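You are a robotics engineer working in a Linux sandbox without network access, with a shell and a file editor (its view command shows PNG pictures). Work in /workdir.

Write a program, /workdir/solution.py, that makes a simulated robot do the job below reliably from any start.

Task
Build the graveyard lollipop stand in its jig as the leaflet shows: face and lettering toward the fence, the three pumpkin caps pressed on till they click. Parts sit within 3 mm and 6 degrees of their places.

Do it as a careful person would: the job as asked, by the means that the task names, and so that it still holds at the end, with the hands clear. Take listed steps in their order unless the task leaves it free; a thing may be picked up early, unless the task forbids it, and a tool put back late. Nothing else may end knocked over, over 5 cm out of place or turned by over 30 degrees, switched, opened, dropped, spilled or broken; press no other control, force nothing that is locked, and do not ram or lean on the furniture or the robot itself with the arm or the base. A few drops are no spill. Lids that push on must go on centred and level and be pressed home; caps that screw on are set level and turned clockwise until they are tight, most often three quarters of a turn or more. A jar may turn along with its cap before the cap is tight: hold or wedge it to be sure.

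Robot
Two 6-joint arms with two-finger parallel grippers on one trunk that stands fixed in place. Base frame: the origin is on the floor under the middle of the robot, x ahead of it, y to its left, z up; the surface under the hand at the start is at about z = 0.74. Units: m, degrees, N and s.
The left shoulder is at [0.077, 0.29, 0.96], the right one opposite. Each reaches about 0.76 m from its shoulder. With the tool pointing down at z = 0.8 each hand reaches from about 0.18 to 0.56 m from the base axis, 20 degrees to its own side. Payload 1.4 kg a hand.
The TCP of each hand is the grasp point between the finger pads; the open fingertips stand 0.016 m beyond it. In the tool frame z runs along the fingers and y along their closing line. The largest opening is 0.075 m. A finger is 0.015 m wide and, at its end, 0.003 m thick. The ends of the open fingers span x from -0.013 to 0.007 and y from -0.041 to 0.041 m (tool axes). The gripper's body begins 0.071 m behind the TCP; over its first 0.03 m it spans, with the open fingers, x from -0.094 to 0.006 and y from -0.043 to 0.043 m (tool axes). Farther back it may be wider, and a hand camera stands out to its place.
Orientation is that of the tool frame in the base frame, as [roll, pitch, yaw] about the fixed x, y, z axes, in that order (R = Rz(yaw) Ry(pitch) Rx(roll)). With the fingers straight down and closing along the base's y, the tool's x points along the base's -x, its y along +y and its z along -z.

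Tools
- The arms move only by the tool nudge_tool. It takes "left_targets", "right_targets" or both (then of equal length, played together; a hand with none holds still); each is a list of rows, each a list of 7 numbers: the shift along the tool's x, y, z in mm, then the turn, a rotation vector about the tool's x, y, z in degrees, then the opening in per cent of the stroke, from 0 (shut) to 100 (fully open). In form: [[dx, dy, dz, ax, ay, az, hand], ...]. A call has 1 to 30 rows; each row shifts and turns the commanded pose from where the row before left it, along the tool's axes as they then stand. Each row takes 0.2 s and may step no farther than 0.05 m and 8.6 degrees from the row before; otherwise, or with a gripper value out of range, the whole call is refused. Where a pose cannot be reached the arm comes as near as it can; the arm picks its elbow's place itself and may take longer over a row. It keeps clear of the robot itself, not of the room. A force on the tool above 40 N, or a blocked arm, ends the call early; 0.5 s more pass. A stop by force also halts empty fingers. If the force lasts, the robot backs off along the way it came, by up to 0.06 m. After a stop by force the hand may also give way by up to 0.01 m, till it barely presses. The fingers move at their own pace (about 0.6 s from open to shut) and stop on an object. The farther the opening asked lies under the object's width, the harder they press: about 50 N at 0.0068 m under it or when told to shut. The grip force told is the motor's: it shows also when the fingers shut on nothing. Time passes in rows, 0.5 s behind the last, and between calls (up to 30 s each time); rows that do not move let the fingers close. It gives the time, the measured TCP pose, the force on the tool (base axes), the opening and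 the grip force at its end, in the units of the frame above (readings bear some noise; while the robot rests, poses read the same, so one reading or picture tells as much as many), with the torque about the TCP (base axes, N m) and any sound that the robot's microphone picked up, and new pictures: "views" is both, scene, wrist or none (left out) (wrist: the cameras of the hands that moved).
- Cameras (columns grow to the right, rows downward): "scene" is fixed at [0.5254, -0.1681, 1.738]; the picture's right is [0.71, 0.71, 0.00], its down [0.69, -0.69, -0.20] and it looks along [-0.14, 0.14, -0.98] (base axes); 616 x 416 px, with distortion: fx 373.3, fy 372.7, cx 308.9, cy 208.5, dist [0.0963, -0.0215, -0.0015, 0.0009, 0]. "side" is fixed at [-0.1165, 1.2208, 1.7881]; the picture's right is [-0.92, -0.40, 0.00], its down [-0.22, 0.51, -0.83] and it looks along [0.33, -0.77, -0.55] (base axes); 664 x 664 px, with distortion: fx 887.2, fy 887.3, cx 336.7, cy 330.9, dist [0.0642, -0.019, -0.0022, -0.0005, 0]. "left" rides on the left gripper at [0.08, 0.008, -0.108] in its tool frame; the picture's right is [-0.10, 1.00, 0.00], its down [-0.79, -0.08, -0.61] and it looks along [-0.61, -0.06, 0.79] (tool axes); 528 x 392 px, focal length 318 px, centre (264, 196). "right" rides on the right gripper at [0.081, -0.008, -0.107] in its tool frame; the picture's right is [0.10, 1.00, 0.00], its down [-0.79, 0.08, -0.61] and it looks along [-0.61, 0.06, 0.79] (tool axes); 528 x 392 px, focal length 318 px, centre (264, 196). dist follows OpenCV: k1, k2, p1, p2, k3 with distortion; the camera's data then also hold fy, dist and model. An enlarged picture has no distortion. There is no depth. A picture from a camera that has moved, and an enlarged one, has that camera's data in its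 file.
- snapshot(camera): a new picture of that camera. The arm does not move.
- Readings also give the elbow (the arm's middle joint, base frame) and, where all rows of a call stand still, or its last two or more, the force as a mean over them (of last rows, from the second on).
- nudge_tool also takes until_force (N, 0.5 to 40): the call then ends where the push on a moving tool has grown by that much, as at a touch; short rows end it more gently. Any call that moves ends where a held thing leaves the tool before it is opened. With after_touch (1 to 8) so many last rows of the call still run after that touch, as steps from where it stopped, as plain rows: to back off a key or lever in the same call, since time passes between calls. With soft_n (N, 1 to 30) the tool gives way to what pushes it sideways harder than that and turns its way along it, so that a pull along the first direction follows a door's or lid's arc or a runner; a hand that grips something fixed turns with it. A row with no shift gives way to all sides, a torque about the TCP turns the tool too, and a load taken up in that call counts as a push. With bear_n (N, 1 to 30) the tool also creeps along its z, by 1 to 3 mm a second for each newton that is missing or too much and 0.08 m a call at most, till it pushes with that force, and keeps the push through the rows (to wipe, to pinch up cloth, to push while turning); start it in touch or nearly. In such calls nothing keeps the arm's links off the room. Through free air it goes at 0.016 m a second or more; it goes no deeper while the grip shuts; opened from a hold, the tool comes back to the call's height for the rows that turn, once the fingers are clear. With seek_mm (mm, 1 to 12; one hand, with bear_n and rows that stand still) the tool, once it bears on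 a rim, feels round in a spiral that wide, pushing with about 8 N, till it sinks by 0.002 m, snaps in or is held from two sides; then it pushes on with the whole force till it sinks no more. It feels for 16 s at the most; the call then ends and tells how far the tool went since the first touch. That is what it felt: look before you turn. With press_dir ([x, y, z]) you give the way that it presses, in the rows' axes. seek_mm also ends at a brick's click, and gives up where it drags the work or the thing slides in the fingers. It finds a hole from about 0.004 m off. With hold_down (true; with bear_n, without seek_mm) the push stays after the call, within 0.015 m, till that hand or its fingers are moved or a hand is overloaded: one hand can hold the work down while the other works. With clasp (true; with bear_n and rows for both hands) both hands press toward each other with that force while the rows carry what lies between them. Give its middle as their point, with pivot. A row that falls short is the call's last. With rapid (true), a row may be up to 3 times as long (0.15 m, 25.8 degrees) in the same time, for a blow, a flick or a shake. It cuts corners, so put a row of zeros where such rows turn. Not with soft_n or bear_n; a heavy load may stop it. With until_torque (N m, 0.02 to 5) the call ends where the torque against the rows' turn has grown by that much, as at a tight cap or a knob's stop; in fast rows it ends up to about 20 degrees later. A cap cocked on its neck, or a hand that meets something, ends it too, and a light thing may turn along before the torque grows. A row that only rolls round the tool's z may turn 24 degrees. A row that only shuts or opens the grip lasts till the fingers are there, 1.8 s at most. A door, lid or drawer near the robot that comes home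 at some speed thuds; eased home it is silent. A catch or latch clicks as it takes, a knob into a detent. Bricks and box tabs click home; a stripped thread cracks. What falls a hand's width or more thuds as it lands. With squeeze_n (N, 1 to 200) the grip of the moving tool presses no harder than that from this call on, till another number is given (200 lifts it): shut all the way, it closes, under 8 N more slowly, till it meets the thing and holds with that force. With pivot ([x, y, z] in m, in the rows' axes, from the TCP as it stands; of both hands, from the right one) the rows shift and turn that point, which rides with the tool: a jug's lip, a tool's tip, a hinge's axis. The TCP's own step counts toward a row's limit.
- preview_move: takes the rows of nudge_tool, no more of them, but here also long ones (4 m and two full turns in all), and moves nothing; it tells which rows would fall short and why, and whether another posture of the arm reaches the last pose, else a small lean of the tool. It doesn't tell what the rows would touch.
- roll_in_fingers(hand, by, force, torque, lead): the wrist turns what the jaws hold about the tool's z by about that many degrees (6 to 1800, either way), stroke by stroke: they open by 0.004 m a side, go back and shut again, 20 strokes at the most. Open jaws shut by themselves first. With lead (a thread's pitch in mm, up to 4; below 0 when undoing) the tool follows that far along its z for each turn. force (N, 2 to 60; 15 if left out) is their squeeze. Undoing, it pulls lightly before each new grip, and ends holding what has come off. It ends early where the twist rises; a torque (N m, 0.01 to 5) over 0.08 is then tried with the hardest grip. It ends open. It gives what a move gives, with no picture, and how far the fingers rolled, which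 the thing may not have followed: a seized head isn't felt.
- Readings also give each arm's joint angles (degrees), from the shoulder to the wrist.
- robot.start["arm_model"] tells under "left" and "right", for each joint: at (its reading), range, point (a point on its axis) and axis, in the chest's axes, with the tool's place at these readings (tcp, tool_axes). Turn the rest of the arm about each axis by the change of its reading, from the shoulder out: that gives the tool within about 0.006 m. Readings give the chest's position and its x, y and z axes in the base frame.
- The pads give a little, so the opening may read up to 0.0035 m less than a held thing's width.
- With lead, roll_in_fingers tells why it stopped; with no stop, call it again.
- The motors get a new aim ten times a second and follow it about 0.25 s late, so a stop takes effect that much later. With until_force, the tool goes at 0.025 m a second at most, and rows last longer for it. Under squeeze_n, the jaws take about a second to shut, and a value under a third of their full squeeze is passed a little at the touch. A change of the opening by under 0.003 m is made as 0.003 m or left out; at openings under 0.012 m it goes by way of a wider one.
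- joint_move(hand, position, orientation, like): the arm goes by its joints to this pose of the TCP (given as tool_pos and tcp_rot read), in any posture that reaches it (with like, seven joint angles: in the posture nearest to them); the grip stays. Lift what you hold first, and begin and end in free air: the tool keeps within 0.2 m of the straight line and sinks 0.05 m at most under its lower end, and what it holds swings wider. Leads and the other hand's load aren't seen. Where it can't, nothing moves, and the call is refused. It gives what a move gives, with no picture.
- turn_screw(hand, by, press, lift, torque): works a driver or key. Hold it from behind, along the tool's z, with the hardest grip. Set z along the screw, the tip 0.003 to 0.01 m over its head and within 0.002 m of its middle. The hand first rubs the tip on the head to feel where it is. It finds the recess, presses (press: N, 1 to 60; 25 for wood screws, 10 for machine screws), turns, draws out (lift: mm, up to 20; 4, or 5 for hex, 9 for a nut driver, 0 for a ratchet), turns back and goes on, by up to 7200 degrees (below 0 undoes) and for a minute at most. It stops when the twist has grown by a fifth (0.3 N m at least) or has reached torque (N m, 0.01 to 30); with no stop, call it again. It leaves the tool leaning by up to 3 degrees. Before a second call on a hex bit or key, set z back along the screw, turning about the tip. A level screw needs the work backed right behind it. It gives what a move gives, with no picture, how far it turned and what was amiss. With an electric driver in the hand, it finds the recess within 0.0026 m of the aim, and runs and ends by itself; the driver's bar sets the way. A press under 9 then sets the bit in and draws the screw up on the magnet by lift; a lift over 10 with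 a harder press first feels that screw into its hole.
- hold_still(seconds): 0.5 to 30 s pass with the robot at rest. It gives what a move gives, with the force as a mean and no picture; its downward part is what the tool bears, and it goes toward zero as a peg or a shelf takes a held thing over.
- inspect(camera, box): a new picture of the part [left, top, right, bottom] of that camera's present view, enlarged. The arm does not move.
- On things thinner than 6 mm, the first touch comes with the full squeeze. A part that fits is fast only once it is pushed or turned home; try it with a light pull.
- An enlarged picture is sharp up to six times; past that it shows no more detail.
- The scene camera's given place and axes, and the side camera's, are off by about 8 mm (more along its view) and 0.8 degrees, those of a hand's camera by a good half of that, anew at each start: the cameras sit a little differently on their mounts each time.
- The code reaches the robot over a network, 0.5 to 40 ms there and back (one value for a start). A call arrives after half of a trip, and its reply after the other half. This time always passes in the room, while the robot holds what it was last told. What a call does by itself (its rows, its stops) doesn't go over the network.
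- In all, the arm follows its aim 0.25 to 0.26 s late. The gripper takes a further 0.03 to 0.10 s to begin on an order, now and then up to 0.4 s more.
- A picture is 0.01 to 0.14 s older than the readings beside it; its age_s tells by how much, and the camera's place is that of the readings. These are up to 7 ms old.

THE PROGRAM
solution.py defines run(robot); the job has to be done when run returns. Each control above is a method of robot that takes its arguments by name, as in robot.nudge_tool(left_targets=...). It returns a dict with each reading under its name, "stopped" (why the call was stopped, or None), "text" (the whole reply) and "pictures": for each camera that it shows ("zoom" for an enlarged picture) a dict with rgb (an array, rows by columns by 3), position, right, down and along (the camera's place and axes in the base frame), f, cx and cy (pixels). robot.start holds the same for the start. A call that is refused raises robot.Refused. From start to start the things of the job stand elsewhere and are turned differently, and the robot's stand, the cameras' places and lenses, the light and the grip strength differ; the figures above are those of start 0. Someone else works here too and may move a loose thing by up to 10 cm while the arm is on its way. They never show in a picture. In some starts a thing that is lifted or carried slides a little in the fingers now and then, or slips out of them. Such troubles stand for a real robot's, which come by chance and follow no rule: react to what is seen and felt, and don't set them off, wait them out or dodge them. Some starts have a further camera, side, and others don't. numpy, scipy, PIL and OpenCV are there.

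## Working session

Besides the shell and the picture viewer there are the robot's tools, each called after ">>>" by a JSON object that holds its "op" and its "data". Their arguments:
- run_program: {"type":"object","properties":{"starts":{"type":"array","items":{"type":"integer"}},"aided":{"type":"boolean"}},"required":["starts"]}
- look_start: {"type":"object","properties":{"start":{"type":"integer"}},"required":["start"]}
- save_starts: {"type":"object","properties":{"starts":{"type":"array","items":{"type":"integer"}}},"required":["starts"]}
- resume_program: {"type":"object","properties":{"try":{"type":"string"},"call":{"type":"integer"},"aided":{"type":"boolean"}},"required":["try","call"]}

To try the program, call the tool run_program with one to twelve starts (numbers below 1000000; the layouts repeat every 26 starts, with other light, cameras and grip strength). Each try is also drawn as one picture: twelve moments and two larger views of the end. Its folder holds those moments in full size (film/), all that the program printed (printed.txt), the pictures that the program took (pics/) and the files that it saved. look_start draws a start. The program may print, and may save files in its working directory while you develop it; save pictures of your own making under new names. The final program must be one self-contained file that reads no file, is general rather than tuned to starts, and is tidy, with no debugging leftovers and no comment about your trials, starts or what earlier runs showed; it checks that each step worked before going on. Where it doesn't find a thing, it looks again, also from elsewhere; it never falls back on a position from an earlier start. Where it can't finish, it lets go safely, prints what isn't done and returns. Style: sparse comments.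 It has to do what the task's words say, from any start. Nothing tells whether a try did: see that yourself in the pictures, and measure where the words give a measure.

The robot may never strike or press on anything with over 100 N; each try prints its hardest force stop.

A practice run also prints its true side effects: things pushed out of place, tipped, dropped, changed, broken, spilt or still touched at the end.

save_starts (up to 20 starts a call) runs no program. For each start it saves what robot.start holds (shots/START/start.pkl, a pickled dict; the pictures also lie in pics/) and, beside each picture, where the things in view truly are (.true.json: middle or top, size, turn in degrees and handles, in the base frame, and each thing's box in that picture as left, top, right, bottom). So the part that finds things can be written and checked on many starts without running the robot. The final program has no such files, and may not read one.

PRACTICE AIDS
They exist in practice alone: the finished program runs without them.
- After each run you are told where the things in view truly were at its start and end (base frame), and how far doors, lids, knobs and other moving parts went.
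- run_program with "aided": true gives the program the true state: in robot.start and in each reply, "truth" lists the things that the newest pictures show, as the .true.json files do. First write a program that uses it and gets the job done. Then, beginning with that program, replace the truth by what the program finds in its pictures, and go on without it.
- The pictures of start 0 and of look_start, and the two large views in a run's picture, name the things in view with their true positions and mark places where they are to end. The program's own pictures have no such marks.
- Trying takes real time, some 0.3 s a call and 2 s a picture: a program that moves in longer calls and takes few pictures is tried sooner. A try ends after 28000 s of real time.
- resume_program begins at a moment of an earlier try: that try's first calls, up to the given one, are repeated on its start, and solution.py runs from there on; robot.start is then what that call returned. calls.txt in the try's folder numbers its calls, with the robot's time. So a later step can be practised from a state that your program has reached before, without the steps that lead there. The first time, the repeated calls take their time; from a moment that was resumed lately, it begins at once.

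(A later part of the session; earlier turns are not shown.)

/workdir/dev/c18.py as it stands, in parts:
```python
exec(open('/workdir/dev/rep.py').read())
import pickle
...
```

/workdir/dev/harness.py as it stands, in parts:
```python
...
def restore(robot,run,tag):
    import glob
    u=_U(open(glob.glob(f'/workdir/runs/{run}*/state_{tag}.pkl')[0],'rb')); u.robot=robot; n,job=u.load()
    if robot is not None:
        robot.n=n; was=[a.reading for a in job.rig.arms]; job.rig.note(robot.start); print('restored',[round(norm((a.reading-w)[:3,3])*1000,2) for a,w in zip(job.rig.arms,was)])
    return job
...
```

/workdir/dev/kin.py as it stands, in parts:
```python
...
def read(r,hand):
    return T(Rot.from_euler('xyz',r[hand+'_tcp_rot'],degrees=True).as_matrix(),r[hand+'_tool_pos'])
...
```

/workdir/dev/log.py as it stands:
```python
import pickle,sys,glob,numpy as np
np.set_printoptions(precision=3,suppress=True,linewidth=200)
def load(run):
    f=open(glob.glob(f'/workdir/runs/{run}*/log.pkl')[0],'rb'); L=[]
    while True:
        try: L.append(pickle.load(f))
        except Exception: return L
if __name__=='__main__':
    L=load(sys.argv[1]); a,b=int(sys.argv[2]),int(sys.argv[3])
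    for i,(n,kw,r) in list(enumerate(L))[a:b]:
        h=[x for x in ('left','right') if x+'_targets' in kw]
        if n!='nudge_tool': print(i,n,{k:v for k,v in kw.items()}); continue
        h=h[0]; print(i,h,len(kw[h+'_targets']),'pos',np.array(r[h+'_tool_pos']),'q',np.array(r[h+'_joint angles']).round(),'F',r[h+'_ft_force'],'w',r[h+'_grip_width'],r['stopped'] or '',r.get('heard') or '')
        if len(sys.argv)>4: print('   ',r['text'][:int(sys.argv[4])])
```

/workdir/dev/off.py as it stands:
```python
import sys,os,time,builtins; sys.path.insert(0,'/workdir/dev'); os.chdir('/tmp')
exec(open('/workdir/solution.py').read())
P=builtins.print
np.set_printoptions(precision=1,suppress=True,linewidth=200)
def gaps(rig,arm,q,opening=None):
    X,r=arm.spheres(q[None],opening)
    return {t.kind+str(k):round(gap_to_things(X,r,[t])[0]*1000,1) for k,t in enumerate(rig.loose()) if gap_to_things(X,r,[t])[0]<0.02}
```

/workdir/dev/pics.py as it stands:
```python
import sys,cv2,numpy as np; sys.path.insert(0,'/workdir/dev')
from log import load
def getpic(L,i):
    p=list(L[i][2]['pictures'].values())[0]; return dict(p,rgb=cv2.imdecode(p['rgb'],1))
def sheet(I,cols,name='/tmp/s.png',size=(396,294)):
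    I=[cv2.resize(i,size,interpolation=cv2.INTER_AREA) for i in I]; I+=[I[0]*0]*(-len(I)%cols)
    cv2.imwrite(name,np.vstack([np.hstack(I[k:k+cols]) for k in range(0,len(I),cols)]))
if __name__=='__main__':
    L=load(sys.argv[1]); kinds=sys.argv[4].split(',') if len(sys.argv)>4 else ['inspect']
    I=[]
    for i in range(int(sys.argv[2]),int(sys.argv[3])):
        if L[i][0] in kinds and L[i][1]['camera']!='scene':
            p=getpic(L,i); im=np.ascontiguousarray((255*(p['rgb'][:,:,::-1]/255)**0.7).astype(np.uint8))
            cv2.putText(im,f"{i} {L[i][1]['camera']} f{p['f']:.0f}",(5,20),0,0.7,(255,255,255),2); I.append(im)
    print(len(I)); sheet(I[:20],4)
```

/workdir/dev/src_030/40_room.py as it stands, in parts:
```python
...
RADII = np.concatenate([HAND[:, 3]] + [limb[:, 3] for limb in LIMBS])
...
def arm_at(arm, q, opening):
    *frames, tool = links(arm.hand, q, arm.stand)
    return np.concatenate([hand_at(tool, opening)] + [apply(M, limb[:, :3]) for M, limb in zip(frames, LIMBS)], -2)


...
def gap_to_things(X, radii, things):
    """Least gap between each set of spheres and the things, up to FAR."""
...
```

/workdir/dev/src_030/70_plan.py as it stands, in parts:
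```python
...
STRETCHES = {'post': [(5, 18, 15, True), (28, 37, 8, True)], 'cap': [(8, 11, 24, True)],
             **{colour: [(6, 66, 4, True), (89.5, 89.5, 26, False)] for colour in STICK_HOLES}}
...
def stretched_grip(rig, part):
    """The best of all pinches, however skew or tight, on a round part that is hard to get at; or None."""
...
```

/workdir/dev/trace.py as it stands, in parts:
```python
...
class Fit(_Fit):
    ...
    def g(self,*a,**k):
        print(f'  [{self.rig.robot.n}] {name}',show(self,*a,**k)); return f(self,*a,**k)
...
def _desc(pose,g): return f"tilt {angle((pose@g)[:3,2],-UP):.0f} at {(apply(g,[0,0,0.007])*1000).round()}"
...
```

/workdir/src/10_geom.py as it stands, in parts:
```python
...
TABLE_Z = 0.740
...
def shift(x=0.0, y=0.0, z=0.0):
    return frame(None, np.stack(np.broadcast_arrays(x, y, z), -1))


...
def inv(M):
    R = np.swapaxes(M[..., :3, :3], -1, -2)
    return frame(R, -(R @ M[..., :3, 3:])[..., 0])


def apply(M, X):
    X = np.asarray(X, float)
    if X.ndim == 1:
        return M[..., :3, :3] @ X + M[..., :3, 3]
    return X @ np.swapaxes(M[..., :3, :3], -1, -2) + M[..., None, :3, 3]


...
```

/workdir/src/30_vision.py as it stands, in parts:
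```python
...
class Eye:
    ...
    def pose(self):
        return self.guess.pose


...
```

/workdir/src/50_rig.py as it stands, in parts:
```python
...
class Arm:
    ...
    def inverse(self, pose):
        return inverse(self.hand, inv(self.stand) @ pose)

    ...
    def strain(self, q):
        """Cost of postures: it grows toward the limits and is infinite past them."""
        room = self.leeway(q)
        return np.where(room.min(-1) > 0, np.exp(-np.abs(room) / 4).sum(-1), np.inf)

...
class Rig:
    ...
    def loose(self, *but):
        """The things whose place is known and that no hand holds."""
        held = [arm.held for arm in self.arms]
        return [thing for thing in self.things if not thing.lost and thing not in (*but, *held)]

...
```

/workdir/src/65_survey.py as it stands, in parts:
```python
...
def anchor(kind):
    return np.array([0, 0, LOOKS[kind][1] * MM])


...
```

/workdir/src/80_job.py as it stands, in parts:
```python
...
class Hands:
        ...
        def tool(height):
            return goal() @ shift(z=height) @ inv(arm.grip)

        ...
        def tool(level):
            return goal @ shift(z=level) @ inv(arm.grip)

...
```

```bash
cd /workdir && grep -h "EXP\|^ V[0-9]\|left the tool" runs/031_start*/trace.txt | cut -c1-140; cat dev/show.sh dev/brief.sh; dev/brief.sh 031_start0 "EXP yellow" "STEP 3" | head -50
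```

```text
EXP yellow closing [0.01 1.   0.  ] along [ 0.94 -0.   -0.34] span 0.026000000000000002
 V2 pre(0.2,0.1) z1.5 w25.5 (0.3,0.0) cage w28.5 (1.4,0.9) open (1.2,1.0) later (1.6,1.2)
 V3 pre(0.1,0.3) z-0.0 w25.3 (0.3,0.3) cage w29.3 (3.4,1.5) open (3.5,1.5) later (3.5,1.5)
 V0 pre(0.4,0.1) z1.7 w25.3 (0.3,0.0) open (-3.5,-3.3) later (-3.6,-3.5)
 V1 pre(0.5,1.4) z-5.9 w25.3 (0.6,0.5) cage w28.3 (1.2,1.3) open (1.3,1.2) later (1.2,1.1)
 V2 pre(0.3,0.2) z0.2 w25.3 (0.2,0.3) cage w28.3 (3.4,0.4) open (3.5,0.3) later (3.5,0.3)
 V3 pre(0.1,-0.3) z1.0 w25.3 (0.0,-0.2) cage w28.3 (3.2,0.2) open (3.4,0.2) later (3.4,0.2)
 V0 pre(-0.1,-0.2) z0.7 w25.3 (-0.1,-0.3) open (1.8,3.0) later (1.9,3.0)
 V1 pre(0.4,0.0) z1.9 w24.7 (0.5,-0.1) cage w27.7 (3.4,0.3) open (3.8,0.5) later (6.9,0.5)
yellow: the right arm was stopped: stopped in row 8 (right hand): the held thing left the tool; the commanded pose is now the measured one
EXP purple closing [-0.45 -0.8  -0.39] along [ 0.86 -0.26 -0.44] span 0.026000000000000002
 V2 pre(-1.1,0.1) z1.0 w26.4 (-1.3,0.2) cage w29.5 (0.2,-2.1) open (0.8,-3.5) later (1.0,-3.6)
 V3 pre(-0.1,0.0) z0.2 w24.3 (0.0,-0.1) cage w27.4 (-3.1,1.7) open (-3.2,1.7) later (-3.2,1.7)
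 V0 pre(-0.2,0.0) z0.1 w26.0 (-0.3,0.0) open (-3.0,0.1) later (-3.2,0.1)
 V1 pre(-0.0,-0.0) z0.4 w26.2 (-0.0,-0.1) cage w29.3 (-2.9,1.1) open (-3.2,1.1) later (-3.3,1.1)
 V2 pre(-1.5,0.1) z1.6 w26.2 (-0.9,0.1) cage w30.2 (-0.9,-0.0) open (-0.8,0.1) later (-0.7,0.1)
 V3 pre(-1.4,-0.1) z1.8 w26.2 (-1.8,-0.2) cage w29.3 (-2.0,-0.3) open (-2.1,-0.2) later (-2.1,-0.3)
 V0 pre(-1.3,-0.2) z4.4 w26.2 (-1.4,-0.2) open (-0.5,3.1) later (-0.4,3.1)
 V1 pre(-0.3,0.5) z0.6 w25.8 (-0.7,1.0) cage w28.3 (2.7,0.3) open (2.7,0.3)? later (2.7,0.3)?
EXP yellow closing [-0.91 -0.02 -0.42] along [ 0.27 -0.78 -0.56] span 0.026000000000000002
 V2 pre(0.2,0.2) z2.2 w26.4 (0.1,0.6) cage w29.1 (1.3,-2.4) open (1.4,-2.3) later (1.4,-2.3)
yellow: the left arm was stopped: stopped in row 3 (left hand): the held thing left the tool; the commanded pose is now the measured one
EXP purple closing [-1.    0.01  0.  ] along [ 0.01  0.94 -0.33] span 0.026000000000000002
 V2 pre(0.1,-0.4) z0.5 w25.1 (0.3,-0.2) cage w28.2 (0.1,0.0) open (-2.5,-0.3) later (-2.7,-0.3)
 V3 pre(0.3,-1.1) z0.2 w25.4 (0.3,-0.1) cage w29.1 (2.8,3.6) open (3.6,3.6) later (3.6,3.6)
 V0 pre(-0.4,-0.6) z3.5 w25.4 (-0.3,-0.0) open (-4.7,-3.4) later (-4.0,-3.6)
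 V1 pre(-0.7,-0.6) z-3.9 w24.2 (0.1,-1.4) cage w27.9 (-0.8,-4.0) open (-0.7,-3.8) later (-0.8,-3.8)
purple: the right arm was stopped: stopped in row 4 (right hand): the held thing left the tool; the commanded pose is now the measured one
EXP red closing [0. 1. 0.] along [ 0.94 -0.   -0.34] span 0.026000000000000002
 V3 pre(0.5,-0.2) z0.3 w24.8 (0.4,-0.2) cage w27.9 (0.5,-0.1) open (0.5,-0.0) later (0.5,-0.0)
 V0 pre(0.5,-0.2) z1.1 w24.8 (0.5,-0.2) open (1.3,-0.3) later (1.4,-0.4)
 V1 pre(0.1,0.1) z0.7 w24.5 (0.0,0.1) cage w27.6 (0.2,-0.4) open (0.2,-0.4) later (0.1,-0.4)
 V2 pre(0.0,0.0) z1.9 w24.5 (-0.1,-0.0) cage w28.5 (-3.6,0.1) open (-5.3,3.1) later (-5.4,3.0)
 V3 pre(-0.3,0.5) z-3.8 w24.8 (-1.6,3.7) cage w27.9 (2.9,1.3) open (1.4,4.7) later (3.4,1.3)
 V0 pre(0.5,0.1) z1.4 w24.5 (0.2,0.1) open (0.4,3.6) later (0.4,3.6)
 V1 pre(0.5,-0.1) z0.6 w24.5 (0.7,-0.2) cage w27.6 (3.9,0.7) open (3.9,0.8) later (3.9,0.8)
 V2 pre(0.2,0.0) z2.2 w23.9 (-0.1,0.1) cage w27.6 (1.9,1.7) open (1.8,1.5) later (1.8,1.5)?
red: the right arm was stopped: stopped in row 2 (right hand): the held thing left the tool; the commanded pose is now the measured one
EXP yellow closing [ 0.26  0.97 -0.  ] along [ 0.91 -0.24 -0.34] span 0.026000000000000002
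 V2 pre(-0.3,0.4) z1.7 w24.8 (-0.3,0.3) cage w27.9 (1.1,-0.9) open (1.2,-0.9) later (1.2,-0.9)
 V3 pre(-0.1,0.6) z2.0 w24.6 (0.0,0.6) cage w28.1 (3.6,0.8) open (3.8,0.8) later (3.8,0.8)
 V0 pre(-0.4,0.2) z4.4 w24.6 (0.2,0.1) open (-3.6,-1.7) later (-3.7,-1.5)
 V1 pre(-0.3,0.5) z2.6 w24.5 (-0.3,0.3) cage w28.1 (1.5,-0.7) open (1.6,-0.5) later (1.6,-0.3)
yellow: the left arm was stopped: stopped in row 2 (left hand): the held thing left the tool; the commanded pose is now the measured one
EXP red closing [ 0.  1. -0.] along [ 0.94 -0.   -0.34] span 0.026000000000000002
 V3 pre(-0.0,0.3) z0.2 w24.6 (-0.0,0.3) cage w27.7 (0.9,0.9) open (1.2,0.8) later (1.3,0.8)
 V0 pre(-0.1,0.1) z0.2 w24.6 (0.3,-0.1) open (-3.5,0.4) later (-3.7,0.4)
 V1 pre(-0.2,0.0) z0.6 w24.6 (0.1,-0.1) cage w27.6 (0.6,-0.8) open (0.9,-0.7) later (1.0,-1.0)
 V2 pre(-0.3,0.2) z0.3 w24.4 (-0.1,0.5) cage w27.2 (2.9,1.4) open (3.4,1.4) later (3.5,1.4)
 V3 pre(0.3,-0.5) z2.6 w22.4 (0.5,-0.5) cage w26.3 (3.0,-0.4) open (3.4,-0.6) later (3.5,-0.6)
EXP yellow closing [-0.    1.    0.01] along [ 0.95  0.01 -0.33] span 0.026000000000000002
 V2 pre(-0.3,-0.2) z0.2 w25.6 (-0.1,-0.2) cage w28.4 (-0.4,0.6) open (-0.3,0.6) later (-0.4,0.6)
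 V3 pre(-0.2,-0.2) z0.2 w25.4 (-0.7,-0.3) cage w29.0 (3.4,-0.1) open (3.5,-0.1) later (3.5,-0.1)
 V0 pre(-0.0,-0.2) z0.3 w25.4 (-1.3,-0.1) open (-1.5,-0.4) later (-1.5,-0.4)
 V1 pre(0.2,-0.2) z2.3 w25.4 (-0.7,-0.3) cage w28.4 (3.4,0.6) open (3.4,0.6) later (3.4,0.5)
 V2 pre(-0.3,-0.3) z0.2 w24.8 (-1.7,-0.2) cage w28.8 (-3.6,-0.4) open (-3.7,-0.3) later (-3.7,-0.3)
 V3 pre(-0.2,-0.4) z2.0 w24.8 (-0.6,-0.5) cage w27.9 (-1.9,-0.7) open (-1.9,-0.6) later (-1.9,-0.6)
 V0 pre(-0.4,-0.5) z1.1 w24.8 (-0.9,-0.6) open (-3.7,-3.7) later (-3.7,-3.7)
 V1 pre(-0.1,-0.7) z0.9 w24.8 (-0.6,-0.8) cage w27.7 (-3.7,-1.7) open (-3.6,-1.5) later (-4.0,-1.8)
EXP purple closing [ 0.    1.   -0.01] along [ 0.94 -0.   -0.33] span 0.026000000000000002
 V2 pre(-0.0,0.2) z0.2 w24.8 (-0.2,0.2) cage w27.7 (0.3,-0.2) open (0.2,-0.3) later (0.1,-0.3)
 V3 pre(0.2,0.1) z-1.8 w24.8 (0.1,0.0) cage w27.7 (-1.1,-0.4) open (-0.9,-0.2) later (-1.0,-0.2)
 V0 pre(0.4,0.1) z-2.7 w24.8 (0.4,0.0) open (3.0,3.5) later (3.2,3.5)
 V1 pre(-0.2,-0.3) z-2.2 w24.7 (-0.4,-0.4) cage w27.5 (2.7,-0.8) open (3.0,-0.8) later (3.0,-0.9)
 V2 pre(0.3,0.3) z-5.1 w24.5 (-0.2,0.5) cage w27.5 (-0.8,-0.4) open (0.5,3.2) later (0.6,3.3)
purple: the left arm was stopped: stopped in row 1 (left hand): the held thing left the tool; the commanded pose is now the measured one
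EXP red closing [-0.97  0.23 -0.  ] along [ 0.21  0.92 -0.34] span 0.026000000000000002
 V3 pre(-0.6,-0.1) z1.5 w25.2 (-0.8,0.2) cage w28.3 (1.1,1.0) open (1.2,1.0) later (1.2,0.9)
 V0 pre(0.0,0.2) z2.9 w25.2 (0.1,0.3) open (-4.1,-3.5) later (-3.5,-4.1)
 V1 pre(-0.0,-0.1) z4.9 w23.2 (0.5,0.3) cage w27.2 (1.0,1.9) open (1.1,1.8) later (1.2,1.7)
#!/bin/bash
# show.sh run [from] [to] [exclude regex]
cut -c1-170 /workdir/runs/$1*/trace.txt | grep -vE "${4:-fit .* base}" | sed 's/  */ /g; s/\[ /[/g; s/ \]/]/g' | sed -n "${2:-1},${3:-200}p"
#!/bin/bash
# brief.sh run fromRegex toRegex : compact trace
/workdir/dev/show.sh $1 1 9000 "fit .*base|find |survey|checkpoint|let_go|shut|push|${4:-xxx}" | awk -v a="$2" -v b="$3" '$0~a{p=1} p&&$0~b{exit} p' | sed 's/F \[[^]]*\]//; s/ z \[.*//; s/hover \[[^]]*\]/hov/' | cut -c1-100 | awk '/ fit /{printf "%s:%s%s ",$2,substr($3,1,2),substr($5,2); next} {print}'
EXP yellow closing [0.01 1. 0.] along [0.94 -0. -0.34] span 0.026000000000000002
46:ye.92/0.91  plumb [0.4 0.8 0.] [0.6 0.7 0.4 -0.2 -0.1 104.8]  w 25.1 
49:ye.92/0.89  plumb [0.6 0.3 0.] [0.3 0.2 1.1 0.2 0.2 104.9]  w 25.1 
52:ye.90/0.87  plumb [0.4 0.1 0.] [0.2 0.1 1. 0.1 0.1 105.1]  w 25.1 
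55:ye.91/0.88 58:ye.91/0.90 61:ye.82/0.81 64:ye.90/0.89  V2 pre(0.2,0.1) z1.5 w25.5 (0.3,0.0) cage w28.5 (1.4,0.9) open (1.2,1.0) later (1.6,1.2)
67:ye.87/0.86  plumb [1.4 -1.5 -0.] [-0.8 -3. -1.5 0.6 1.9 104.8]  w 25.1 
70:ye.89/0.88  plumb [1.2 -0.5 -0.] [-0.1 -1. -0.3 0.5 0.9 105.]  w 25.1 
73:ye.91/0.90  plumb [0.3 -0.3 -0.] [0.1 -0.4 -0.1 0.1 0.2 105.]  w 25.1 
76:ye.93/0.91 79:ye.91/0.89 82:ye.92/0.89 85:ye.91/0.89  V3 pre(0.1,0.3) z-0.0 w25.3 (0.3,0.3) cage w29.3 (3.4,1.5) open (3.5,1.5) later (3.5,1.5)
88:ye.90/0.89  plumb [5.1 1.5 0.] [-0.3 0.6 0.6 2.7 2.9 105.1]  w 25.3 
91:ye.91/0.88  plumb [1.5 0.4 0.] [0.3 0.8 1.6 0.9 0.3 104.8]  w 25.3 
94:ye.91/0.89  plumb [-0.1 0.2 0.] [-0.4 0.1 1.2 0.2 0.2 104.7]  w 25.3 
97:ye.90/0.88 100:ye.95/0.94 103:ye.95/0.94  V0 pre(0.4,0.1) z1.7 w25.3 (0.3,0.0) open (-3.5,-3.3) later (-3.6,-3.5)
106:ye.85/0.80  plumb [-5.6 -1.9 -0.] [0.3 -1.2 -0.6 -3.1 -3.1 105.3]  w 25.1 
109:ye.75/0.62  plumb [-0. -2.5 -0.] [-1.1 -4.8 -4.7 -0.4 1.8 105.4]  w 25.1 
112:ye.77/0.63  plumb [-0.2 -3.2 -0.] [-1.1 -4.7 -5.4 -0.2 1.3 105.]  w 25.1 
115:ye.81/0.64  plumb [0.4 -3.2 -0.] [-1.2 -4.6 -5.9 0.3 1.6 104.7]  w 25.1 
118:ye.63/0.50 121:ye.92/0.89 124:ye.93/0.93 127:ye.91/0.90  V1 pre(0.5,1.4) z-5.9 w25.3 (0.6,0.5) cage w28.3 (1.2,1.3) open (1.3,1.2) later (1.2,1.1)
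130:ye.95/0.94  plumb [1.5 -0.4 -0.] [-0.4 -2.4 -0.3 0.2 2. 103.9]  w 25.1 
133:ye.92/0.92  plumb [0.6 -0.5 -0.] [0.1 -0.7 -0.3 0.2 0.4 103.5]  w 25.1 
136:ye.90/0.88  plumb [0.6 0.2 0.] [0.3 -0.1 0.1 0. 0.3 103.5]  w 25.1 
139:ye.92/0.90  plumb [0.2 0.3 0.] [-0.1 0.1 0.1 0.1 0.2 103.4]  w 25.1 
142:ye.93/0.90 145:ye.93/0.92 148:ye.93/0.92 151:ye.94/0.94  V2 pre(0.3,0.2) z0.2 w25.3 (0.2,0.3) cage w28.3 (3.4,0.4) open (3.5,0.3) later (3.5,0.3)
154:ye.92/0.91  plumb [5. 0.9 0.] [-0.4 0.5 0.3 2.9 2.7 103.4]  w 25.3 
157:ye.94/0.93  plumb [1.3 0. 0.] [-0.5 0.5 1.9 1.2 0.5 103.3]  w 25.3 
160:ye.94/0.93  plumb [0.2 -0.3 0.] [0.2 0.2 1.6 0.2 -0.3 103.4]  w 25.3 
163:ye.94/0.94 166:ye.95/0.95 169:ye.97/0.96 172:ye.96/0.96  V3 pre(0.1,-0.3) z1.0 w25.3 (0.0,-0.2) cage w28.3 (3.2,0.2) open (3.4,0.2) later (3.4,0.2)
175:ye.96/0.95  plumb [4.9 -0. 0.] [-0.3 -0.1 0.4 2.9 2.4 102.8]  w 25.3 
178:ye.93/0.93  plumb [1.9 -0.5 0.] [-0.2 -0. 0.5 1.4 0.6 102.6]  w 25.3 
181:ye.93/0.92  plumb [1.1 -0.4 0.] [-0.1 -0. 0.8 0.8 0.3 102.3]  w 25.3 
184:ye.95/0.94  plumb [0.7 -0.1 0.] [0.3 0.2 1. 0.4 -0. 102.3]  w 25.3 
187:ye.94/0.93 190:ye.93/0.93 193:ye.94/0.94  V0 pre(-0.1,-0.2) z0.7 w25.3 (-0.1,-0.3) open (1.8,3.0) later (1.9,3.0)
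196:ye.93/0.92  plumb [5.3 1.1 0.] [0.3 2. 1.1 3.1 1.9 98.5]  w 24.7 
199:ye.95/0.94  plumb [1.7 -0.8 0.] [-0. 0.9 1.6 1.7 -0.1 97.2]  w 24.5 
202:ye.95/0.94  plumb [1. -0.5 0.] [-0. 0.2 1.4 0.8 0.1 96.7]  w 24.5 
205:ye.96/0.96  plumb [1. 0.1 0.] [0.4 0.6 2.5 0.5 -0. 96.3]  w 24.3 
208:ye.96/0.95 211:ye.94/0.93 214:ye.76/0.73 217:ye.57/0.44  V1 pre(0.4,0.0) z1.9 w24.7 (0.5,-0.1) cage w27.7 (3.4,0.3) open (3.8,0.5) later (6.9,0.5)
220:ye.57/0.44 221:ye.59/0.49 222:ye.59/0.47  plumb [8.3 0.3 0.] [-2.8 0.9 -3.6 -4. 1.5 95.2]  w 21.3 
yellow: the right arm was stopped: stopped in row 8 (right hand): the held thing left the tool; the 
 [621] recover 
 [635] seek 
224:ye.36/0.36 225:ye.50/0.50 226:ye.41/0.41 227:ye.31/0.31 228:ye.37/0.37 229:ye.46/0.46 230:ye.41/0.41 231:ye.27/0.27 232:ye.29/0.29 233:ye.29/0.29 234:ye.29/0.29 235:ye.26/0.26 236:ye.53/0.53 237:ye.66/0.66 238:ye.68/0.68 239:ye.58/0.58 240:ye.54/0.54 241:ye.34/0.34 242:ye.00/0.00 243:ye.00/0.00 244:ye.00/0.00 245:ye.00/0.00 246:ye.00/0.00 247:ye.00/0.00 248:ye.52/0.52 249:ye.57/0.57 250:ye.29/0.29 251:ye.19/0.19 252:ye.46/0.46 253:ye.54/0.54 254:ye.37/0.37 255:ye.39/0.39 256:ye.33/0.33 257:ye.22/0.22 258:ye.31/0.31 259:ye.24/0.24 260:ye.37/0.37 261:ye.34/0.34 262:ye.33/0.33 263:ye.39/0.39 264:ye.27/0.27 265:ye.30/0.30 yellow: the yellow is nowhere to be seen
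 [698] recover 
 [708] seek 
267:ye.57/0.57 268:ye.54/0.54 269:ye.46/0.46 270:ye.36/0.36 271:ye.51/0.51 272:ye.43/0.43 273:ye.48/0.48 274:ye.37/0.37 275:ye.08/0.08 276:ye.43/0.43 277:ye.41/0.41 278:ye.25/0.25 279:ye.59/0.59 280:ye.35/0.35 281:ye.31/0.31 282:ye.38/0.38 283:ye.54/0.54 284:ye.48/0.48 285:ye.52/0.52 286:ye.43/0.43 287:ye.65/0.65 288:ye.55/0.55 289:ye.64/0.64 290:ye.58/0.58 yellow: the yellow is nowhere to be seen
 [772] recover 
 [782] seek 
292:ye.50/0.50 293:ye.55/0.55 294:ye.48/0.48 295:ye.51/0.51 296:ye.47/0.47 297:ye.23/0.23 298:ye.61/0.61 299:ye.44/0.44 300:ye.35/0.35 301:ye.48/0.48 302:ye.36/0.36 303:ye.37/0.37 304:ye.14/0.14 305:ye.24/0.24 306:ye.14/0.14 307:ye.20/0.20 308:ye.32/0.32 309:ye.23/0.23 310:ye.52/0.52 311:ye.43/0.43 312:ye.35/0.35 313:ye.22/0.22 314:ye.36/0.36 315:ye.46/0.46 316:ye.44/0.44 317:ye.35/0.35 318:ye.42/0.42 319:ye.43/0.43 320:ye.40/0.40 321:ye.32/0.32 322:ye.37/0.37 323:ye.21/0.21 324:ye.23/0.23 325:ye.17/0.17 326:ye.15/0.15 327:ye.22/0.22 yellow: the yellow is nowhere to be seen
 [845] recover 
```

```bash
cd /workdir && sed -i 's/printf "%s:%s%s ",$2,substr($3,1,2),substr($5,2)/printf "%s:%s%s ",$2,substr($3,1,2),substr($5,2,3)/' dev/brief.sh; dev/show.sh 031_start4 1 9000 "fit .*base" | awk '/STEP 3/{p=1} /STEP 4/{exit} p' | head -40; echo; dev/brief.sh 031_start7 "STEP 3" "EXP purple" | cut -c1-200 | head -40
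```

```text
 STEP 3 purple
 checkpoint 3 call 603
 find yellow None
 [612] survey lost: ['yellow']
 [612] examine purple [185. 242. -15.] tilt 83
 fit 301 purple sup 0.95/0.91 n 985 z [0.4 0.5 0.2 0.1 0.1 0.1] sd 1.42
 fit 302 purple sup 0.94/0.92 n 994 z [1.1 1.5 0.4 -0.2 0.3 1.6] sd 1.44
 fit 303 purple sup 0.95/0.92 n 974 z [-0.9 -2.4 0.2 0.2 -0.1 -3.3] sd 1.42
 fit 304 purple sup 0.56/0.39 n 975 z [1.9 1.4 0.3 -3. -0.8 2.1] sd 1.76
 fit 305 purple sup 0.41/0.37 n 708 z [1.2 1.5 0.4 -0.4 0.1 -0.1] sd 3.41
 result 235.0 [76.8 238.4 -4.5 34.9 77.9 -37.8] F [-0.3 0.7 0.5] w 75.0 
 [622] pick left purple w4 play 11 tilt 63 at [-5. -3. 54.]
 fit 306 purple sup 0.84/0.84 n 446 z [0.2 -0.5 0. -0.2 -0.2 -0.2] sd 2.52
 fit 307 purple sup 0.92/0.85 n 1420 z [-0.1 0. 0. 0. 0.1 0.] sd 1.08
 shut [-0.5 0. -0.1] [0.8 -1.5 0.1 -0. -0.2 -0.] F [1.4 -0.1 -1.] w 0.8 
 [633] let_go left w 0.8 F [1.4 -0.1 -1.]
purple: no proper hold of the purple
 [637] recover 
 find yellow None
 find purple (np.float64(1.03), array([217., 339., -15.]), 83)
 [646] survey lost: ['yellow']
 [646] examine purple [217. 339. -15.] tilt 83
 fit 309 purple sup 0.95/0.93 n 917 z [0.3 0.6 0.6 0.1 -0.1 0.1] sd 1.52
 fit 310 purple sup 0.95/0.92 n 919 z [1.5 -0.2 0.5 -0.1 -0.1 0.1] sd 1.52
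 fit 311 purple sup 0.95/0.92 n 903 z [-3.7 1.1 0.6 0.1 -0.2 1.4] sd 1.53
 fit 312 purple sup 0.51/0.43 n 586 z [1.3 -0.3 0.6 -0.1 -0.1 0.5] sd 2.12
 fit 313 purple sup 0.46/0.43 n 673 z [1.2 -0.3 0.8 0.1 0.6 0.3] sd 2.43
 result 296.0 [80.6 251.3 -5.3 -7.4 82.3 9.1] F [-1.1 0.2 -0.4] w 75.0 
purple: no way to take the purple
 [657] recover 
 find yellow None
 [666] survey lost: ['yellow']
 [666] examine purple [218. 342. -14.] tilt 82
 fit 315 purple sup 0.93/0.87 n 943 z [-0. 0.2 0.4 -0. -0. 0.] sd 1.52
 fit 316 purple sup 0.92/0.86 n 941 z [0.8 -0.6 0.6 0.1 -0.1 -1.1] sd 1.52
 fit 317 purple sup 0.93/0.86 n 934 z [-3.8 1.4 0.8 0. -0.2 1.4] sd 1.52
 fit 318 purple sup 0.48/0.39 n 639 z [0.8 -0.5 0.6 0.4 0.4 0.6] sd 2.15
 fit 319 purple sup 0.40/0.37 n 665 z [0.7 -0.5 0.6 0.2 0.1 0.4] sd 3.24
 result 297.0 [83.4 251.2 -5.1 -7.5 82.1 8.8] F [-0.2 0.6 0.3] w 75.0 
purple: no way to take the purple

 STEP 3 purple
 [892] examine purple [74. 255. -15.] tilt 83
342:pu.97 343:pu.97 344:pu.42 345:pu.29 346:pu.37  result 212.6 [103.2 222. -4.7 104.7 27.3 -118.7]  w 74.9 
 [902] pick left purple w26 play 14 tilt 23 at [0. 0. 90.]
347:pu.98 348:pu.97  [914] insert left tilt 63 at [2. -0. 91.]
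351:pu.93  hov [2. 5. 38.3 1.8 0.5 0.]  w 25.6 
354:pu.91  hov [3.8 4.2 37.8 1.7 -1.2 -0.5]  w 25.6 
357:pu.89  hov [2.2 2.1 37.2 1.3 -0.9 -0.3]  w 25.6 
360:pu.90  hov [2.8 3.9 37.7 1.6 -1.7 -0.2]  w 25.6 
363:pu.87  hov [2.9 6.3 37.6 2.2 -1.4 0.2]  w 25.6 
 lower 24.8 [1.2 2.3 32.6 0.4 -0.7 -0.2]  w 25.6 
 circle 32.6 [0.5 0.6 32.1 -0.4 -0.2 -0.]  w 25.6 
 lower 23.1 [1.1 2.5 32.6 0.8 -0.9 -0.3]  w 25.6 
 circle 32.6 [0.9 0.7 31.9 -0.3 -0.2 0.3]  w 25.6 
366:pu.63 367:pu.66 368:pu.63  hov [-1.1 3.8 27.2 1.4 0.2 0.8]  w 25.4 
371:pu.61 372:pu.64 373:pu.61  hov [-1.2 2.2 25.8 0.5 -0.2 0.6]  w 25.4 
376:pu.61 377:pu.65 378:pu.65  hov [0.3 -2.3 25.2 -0.2 -0.2 -0.2]  w 25.4 
381:pu.62 382:pu.67 383:pu.55  [1007] set_down left
purple: the arm fell short
 [1011] recover 
 [1012] set_down left
 down 0 [-0.5 0.3 0.1 0.3 -0.1 -0.]  w 24.5 
 [1030] examine purple [-275. 295. -15.] tilt 83
385:pu.98 386:pu.97 387:pu.55 388:pu.46 389:pu.43  result 399.7 [-276.8 295. -5.9 86.1 45.2 -98.4]  w 75.1 
 [1039] pick left purple w26 play 14 tilt 12 at [0. 0. 90.]
390:pu.99 391:pu.98  [1051] insert left tilt 70 at [1. -0. 90.]
394:pu.93  hov [0.8 -1.2 35.8 0. 0.7 -0.1]  w 24.1 
397:pu.91  hov [-1.7 0.8 23.8 0.1 0.4 -0.1]  w 24.1 
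400:pu.92  hov [0.4 -0.4 23.2 -0.1 -0. 0.2]  w 24.1 
 lower 14.2 [-0.1 -0.1 15.8 -0. -0. 0.2]  w 24.1 
 lower 6.8 [-0.1 0.2 8.3 0.1 0.1 0.3]  w 24.1 
 lower -0.7 [-0. -0.3 1.1 -0.1 -0.1 0.1]  w 24.1 
```

View /workdir/runs/031_start7/film.png

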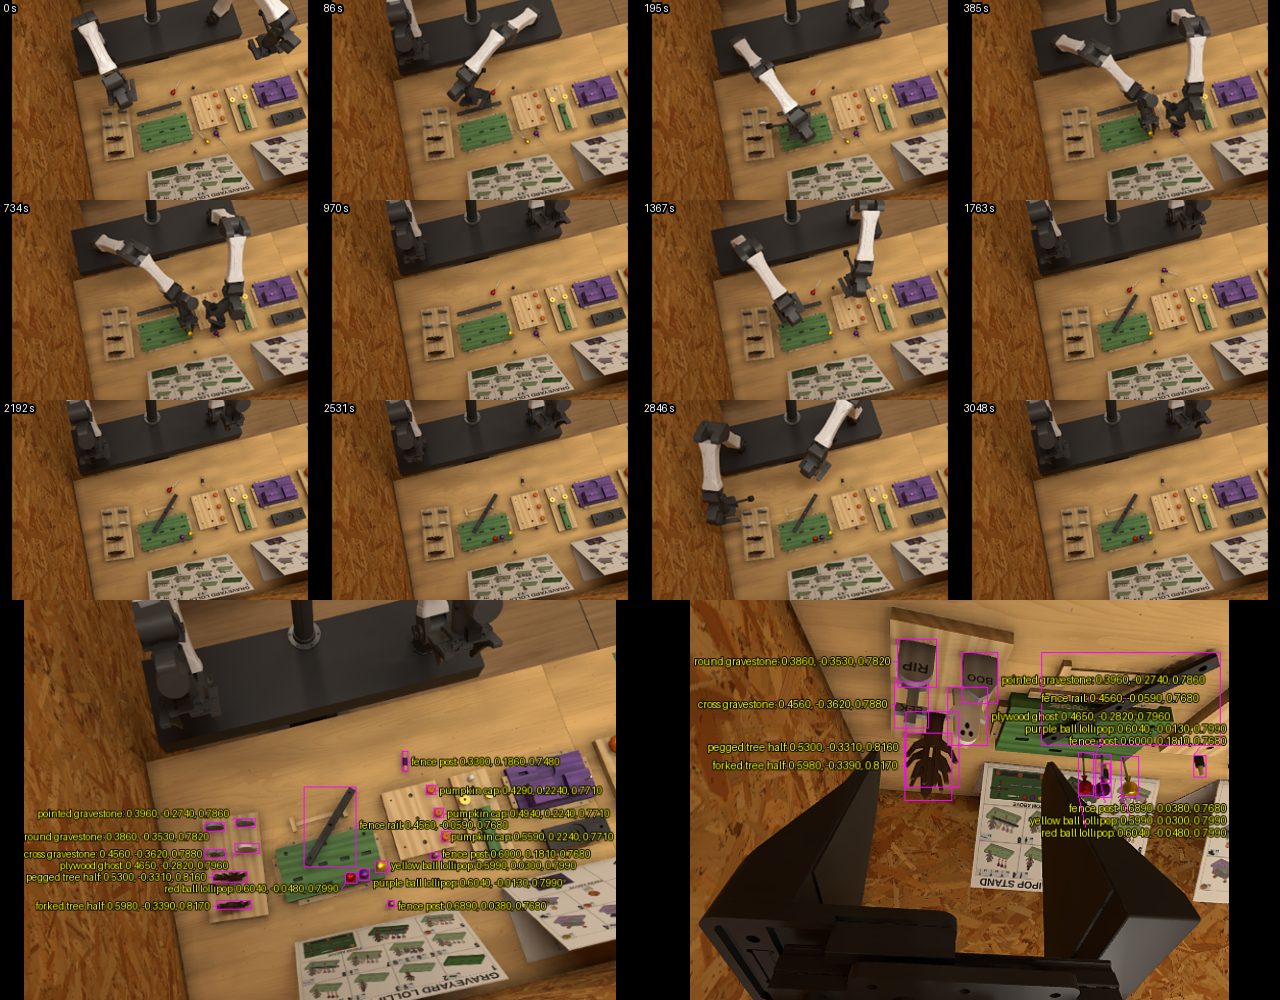

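```bash
cd /workdir && python3 dev/log.py 031_start4 622 638 | cut -c1-200; grep -A8 "pick left purple" runs/030_start4/trace.txt | grep -v "fit .*base" | head -12 | cut -c1-150; python3 - <<'E'
import cv2,numpy as np
a=cv2.imread('/workdir/runs/031_start4/fit_307_purple.jpg'); cv2.imwrite('/tmp/s.png',a)
E
```

```text
622 inspect {'camera': 'left', 'box': [55, 0, 373, 236]}
623 left 3 pos [0.727 0.181 0.805] q [ 14.  70.   0.  52.  14.  91. -88.] F [-0.9, -1.0, 0.0] w 0.014  
624 left 22 pos [0.719 0.183 0.772] q [ 17.  72.   0.  65. -18. 106. -57.] F [-0.9, -0.1, 0.4] w 0.014  
625 hold_still {'seconds': 0.5}
626 snapshot {'camera': 'left'}
627 inspect {'camera': 'left', 'box': [95, 0, 384, 214]}
628 left 15 pos [0.742 0.182 0.762] q [ 16.  79.   0.  53. -13. 105. -57.] F [0.1, -0.1, -0.4] w 0.014  
629 left 12 pos [0.741 0.183 0.76 ] q [ 16.  79.   0.  53. -13. 105. -57.] F [1.0, -0.3, 0.2] w 0.014  
630 left 11 pos [0.761 0.182 0.756] q [ 16.  88.   0.  36.  -5. 105. -58.] F [-1.7, -0.2, 0.0] w 0.014  
631 left 9 pos [0.759 0.183 0.753] q [ 16.  87.   0.  38.  -7. 105. -57.] F [-0.1, 0.4, 1.2] w 0.0139  
632 left 3 pos [0.758 0.183 0.751] q [ 16.  87.   0.  39.  -7. 105. -57.] F [1.2, 0.2, -0.8] w 0.0008  
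633 hold_still {'seconds': 0.5}
634 left 9 pos [0.757 0.183 0.749] q [ 16.  87.   0.  39.  -6. 104. -57.] F [-2.0, 0.8, -0.5] w 0.0008  
635 left 3 pos [0.76  0.185 0.755] q [ 16.  86.   0.  39.  -7. 105. -58.] F [-2.6, 1.7, 0.7] w 0.0168  
636 left 8 pos [0.759 0.186 0.754] q [ 16.  86.   0.  40.  -8. 105. -58.] F [0.5, -0.3, 1.0] w 0.0168  
637 left 16 pos [0.713 0.181 0.759] q [ 17.  73.   0.  65. -16. 105. -56.] F [0.2, 0.0, 0.0] w 0.0168  
  [113] pick left purple w4 play 11 tilt 62 at [-5. -4. 54.]
      fit 33 purple sup 0.76 n 467 z [ 0.1 -0.3 -0.  -0.2 -0.3 -0.1] sd 1.87
      fit 34 purple sup 0.86 n 1415 z [-0.1  0.1  0.   0.   0.3  0.1] sd 0.84
    shut [-0.4  0.  -0.2] [ 0.4  0.9 -0.5 -0.4  0.1 -0.2] F [ 1.5 -0.3 -0.3] w 2.4 
  [127] present left
      fit 35 purple sup 0.79 n 589 z [ 0.7  0.2 -0.6 -0.2  0.9  0.2] sd 1.28
  [135] set_down left
    down 0 [-0.1 -2.4  3.5  0.6 -0.2 -0.2] F [-0.3  0.6  0.9] w 2.7 
  [140] let_go left w 2.7 F [-0.3  0.6  0.9]
```

View /tmp/s.png

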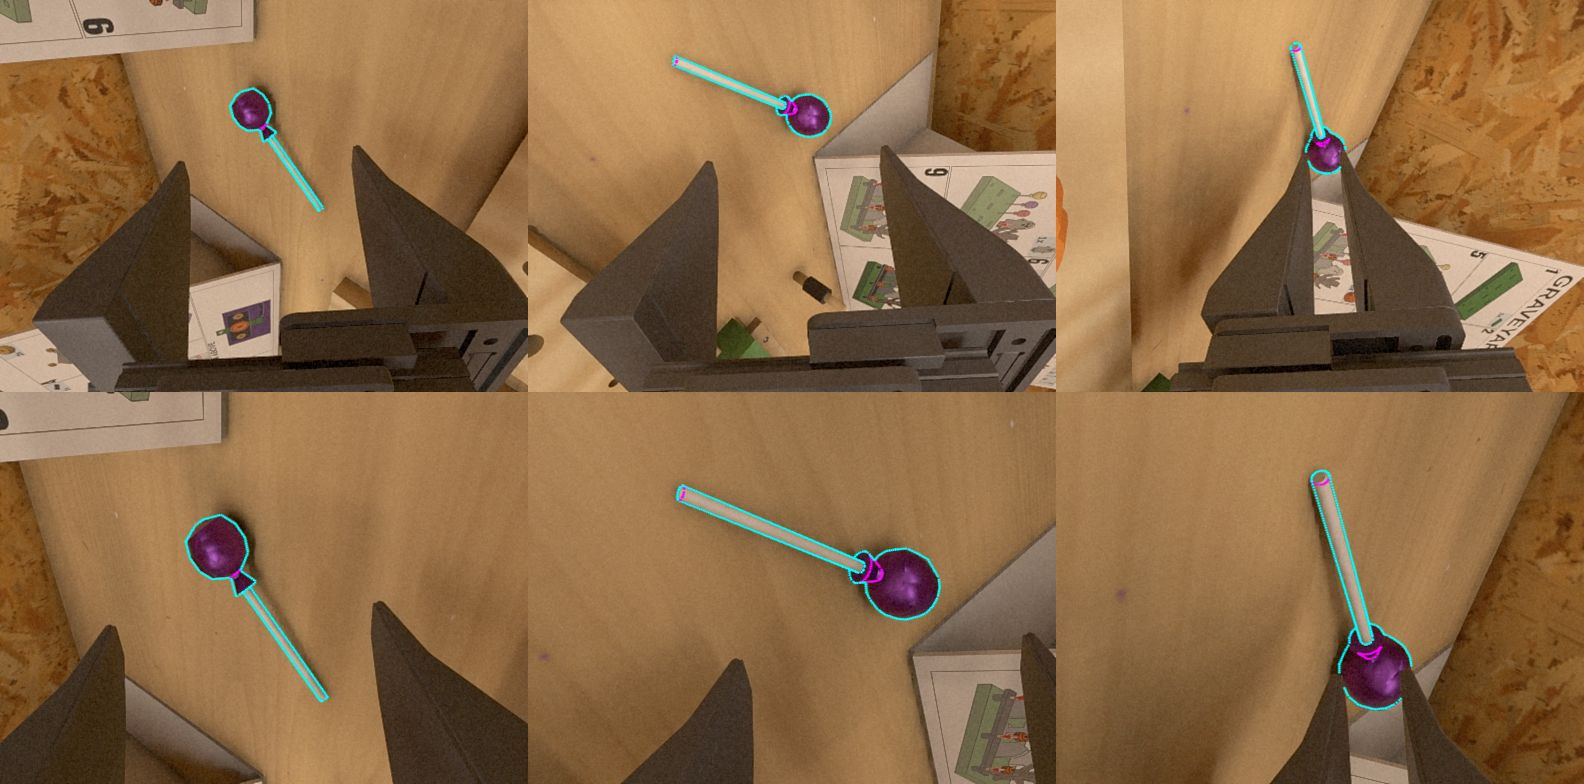

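```bash
cd /workdir && cat > dev/c33.py <<'E'
exec(open('/workdir/dev/rep.py').read())
job=restore(None,'031_start4','3'); rig=job.rig
part=[p for p in job.survey.parts if p.kind=='purple'][0]
P(part.pose[:3,3]*1000,apply(part.pose,anchor('purple'))*1000)
def report(g):
    arm=g.arm; tool=part.pose@g.pose
    q=arm.inverse(np.array([tool,tool@shift(z=-.012),tool@shift(z=-.035)]))
    X=arm_at(arm,q,g.width+g.play)
    P(arm.hand,'w',g.width*1000,'play',round(g.play*1000),_desc(part.pose,g.pose),'q',q[0],'strain',arm.strain(q),'own',gap_to_things(X,RADII,[part])*1000,'table',((X[...,2]-RADII).min(1)-TABLE_Z)*1000,'things',gap_to_things(X,RADII,rig.loose(part))*1000, 'held at',apply(inv(g.settled),(0,0,apply(g.pose,[0,0,0.007])[2]))*1000)
for i in range(2): report(stretched_grip(rig,part))
full=STRETCHES['purple']
for s in ([(6,25,4,True)],[(25,45,4,True)],[full[1]]):
    STRETCHES['purple']=s; g=stretched_grip(rig,part); g and report(g)
E
python3 dev/c33.py
```

```text
[726.165 222.172 742.157] [786.008 155.898 753.406]
left w 4.0 play 12 tilt 60 at [-5. -4. 54.] q [ 16.     84.331  40.621  -2.978 103.725 -53.205] strain [0.279 0.097 0.024] own [ 3.606  7.969 25.   ] table [-0.221  5.855 17.501] things [2.203 3.705 8.033] held at [ 3.433 -0.    12.938]
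left w 4.0 play 12 tilt 58 at [-6. -3. 54.] q [ 15.439  84.892  37.544   1.031 102.175 -50.955] strain [0.422 0.128 0.03 ] own [ 3.305  6.9   24.928] table [ 0.424  6.799 19.017] things [4.304 5.972 5.734] held at [ 3.131 -0.    12.497]
left w 4.0 play 8 tilt 56 at [-6. -3. 39.] q [ 15.464  83.249  40.105   2.384 105.323 -48.557] strain [0.299 0.106 0.028] own [ 2.005  6.423 25.   ] table [-0.469  6.194 18.965] things [4.107 5.201 6.342] held at [ 2.769 -0.    12.545]
left w 26.000000000000004 play 7 tilt 65 at [-6. -3. 88.] q [ 14.445  88.485  34.932  -8.203  90.99  -54.236] strain [0.612 0.145 0.028] own [ 0.95   3.469 19.604] table [-1.25   3.779 13.419] things [7.898 1.091 0.958] held at [ 4.282 -0.055 11.717]
```

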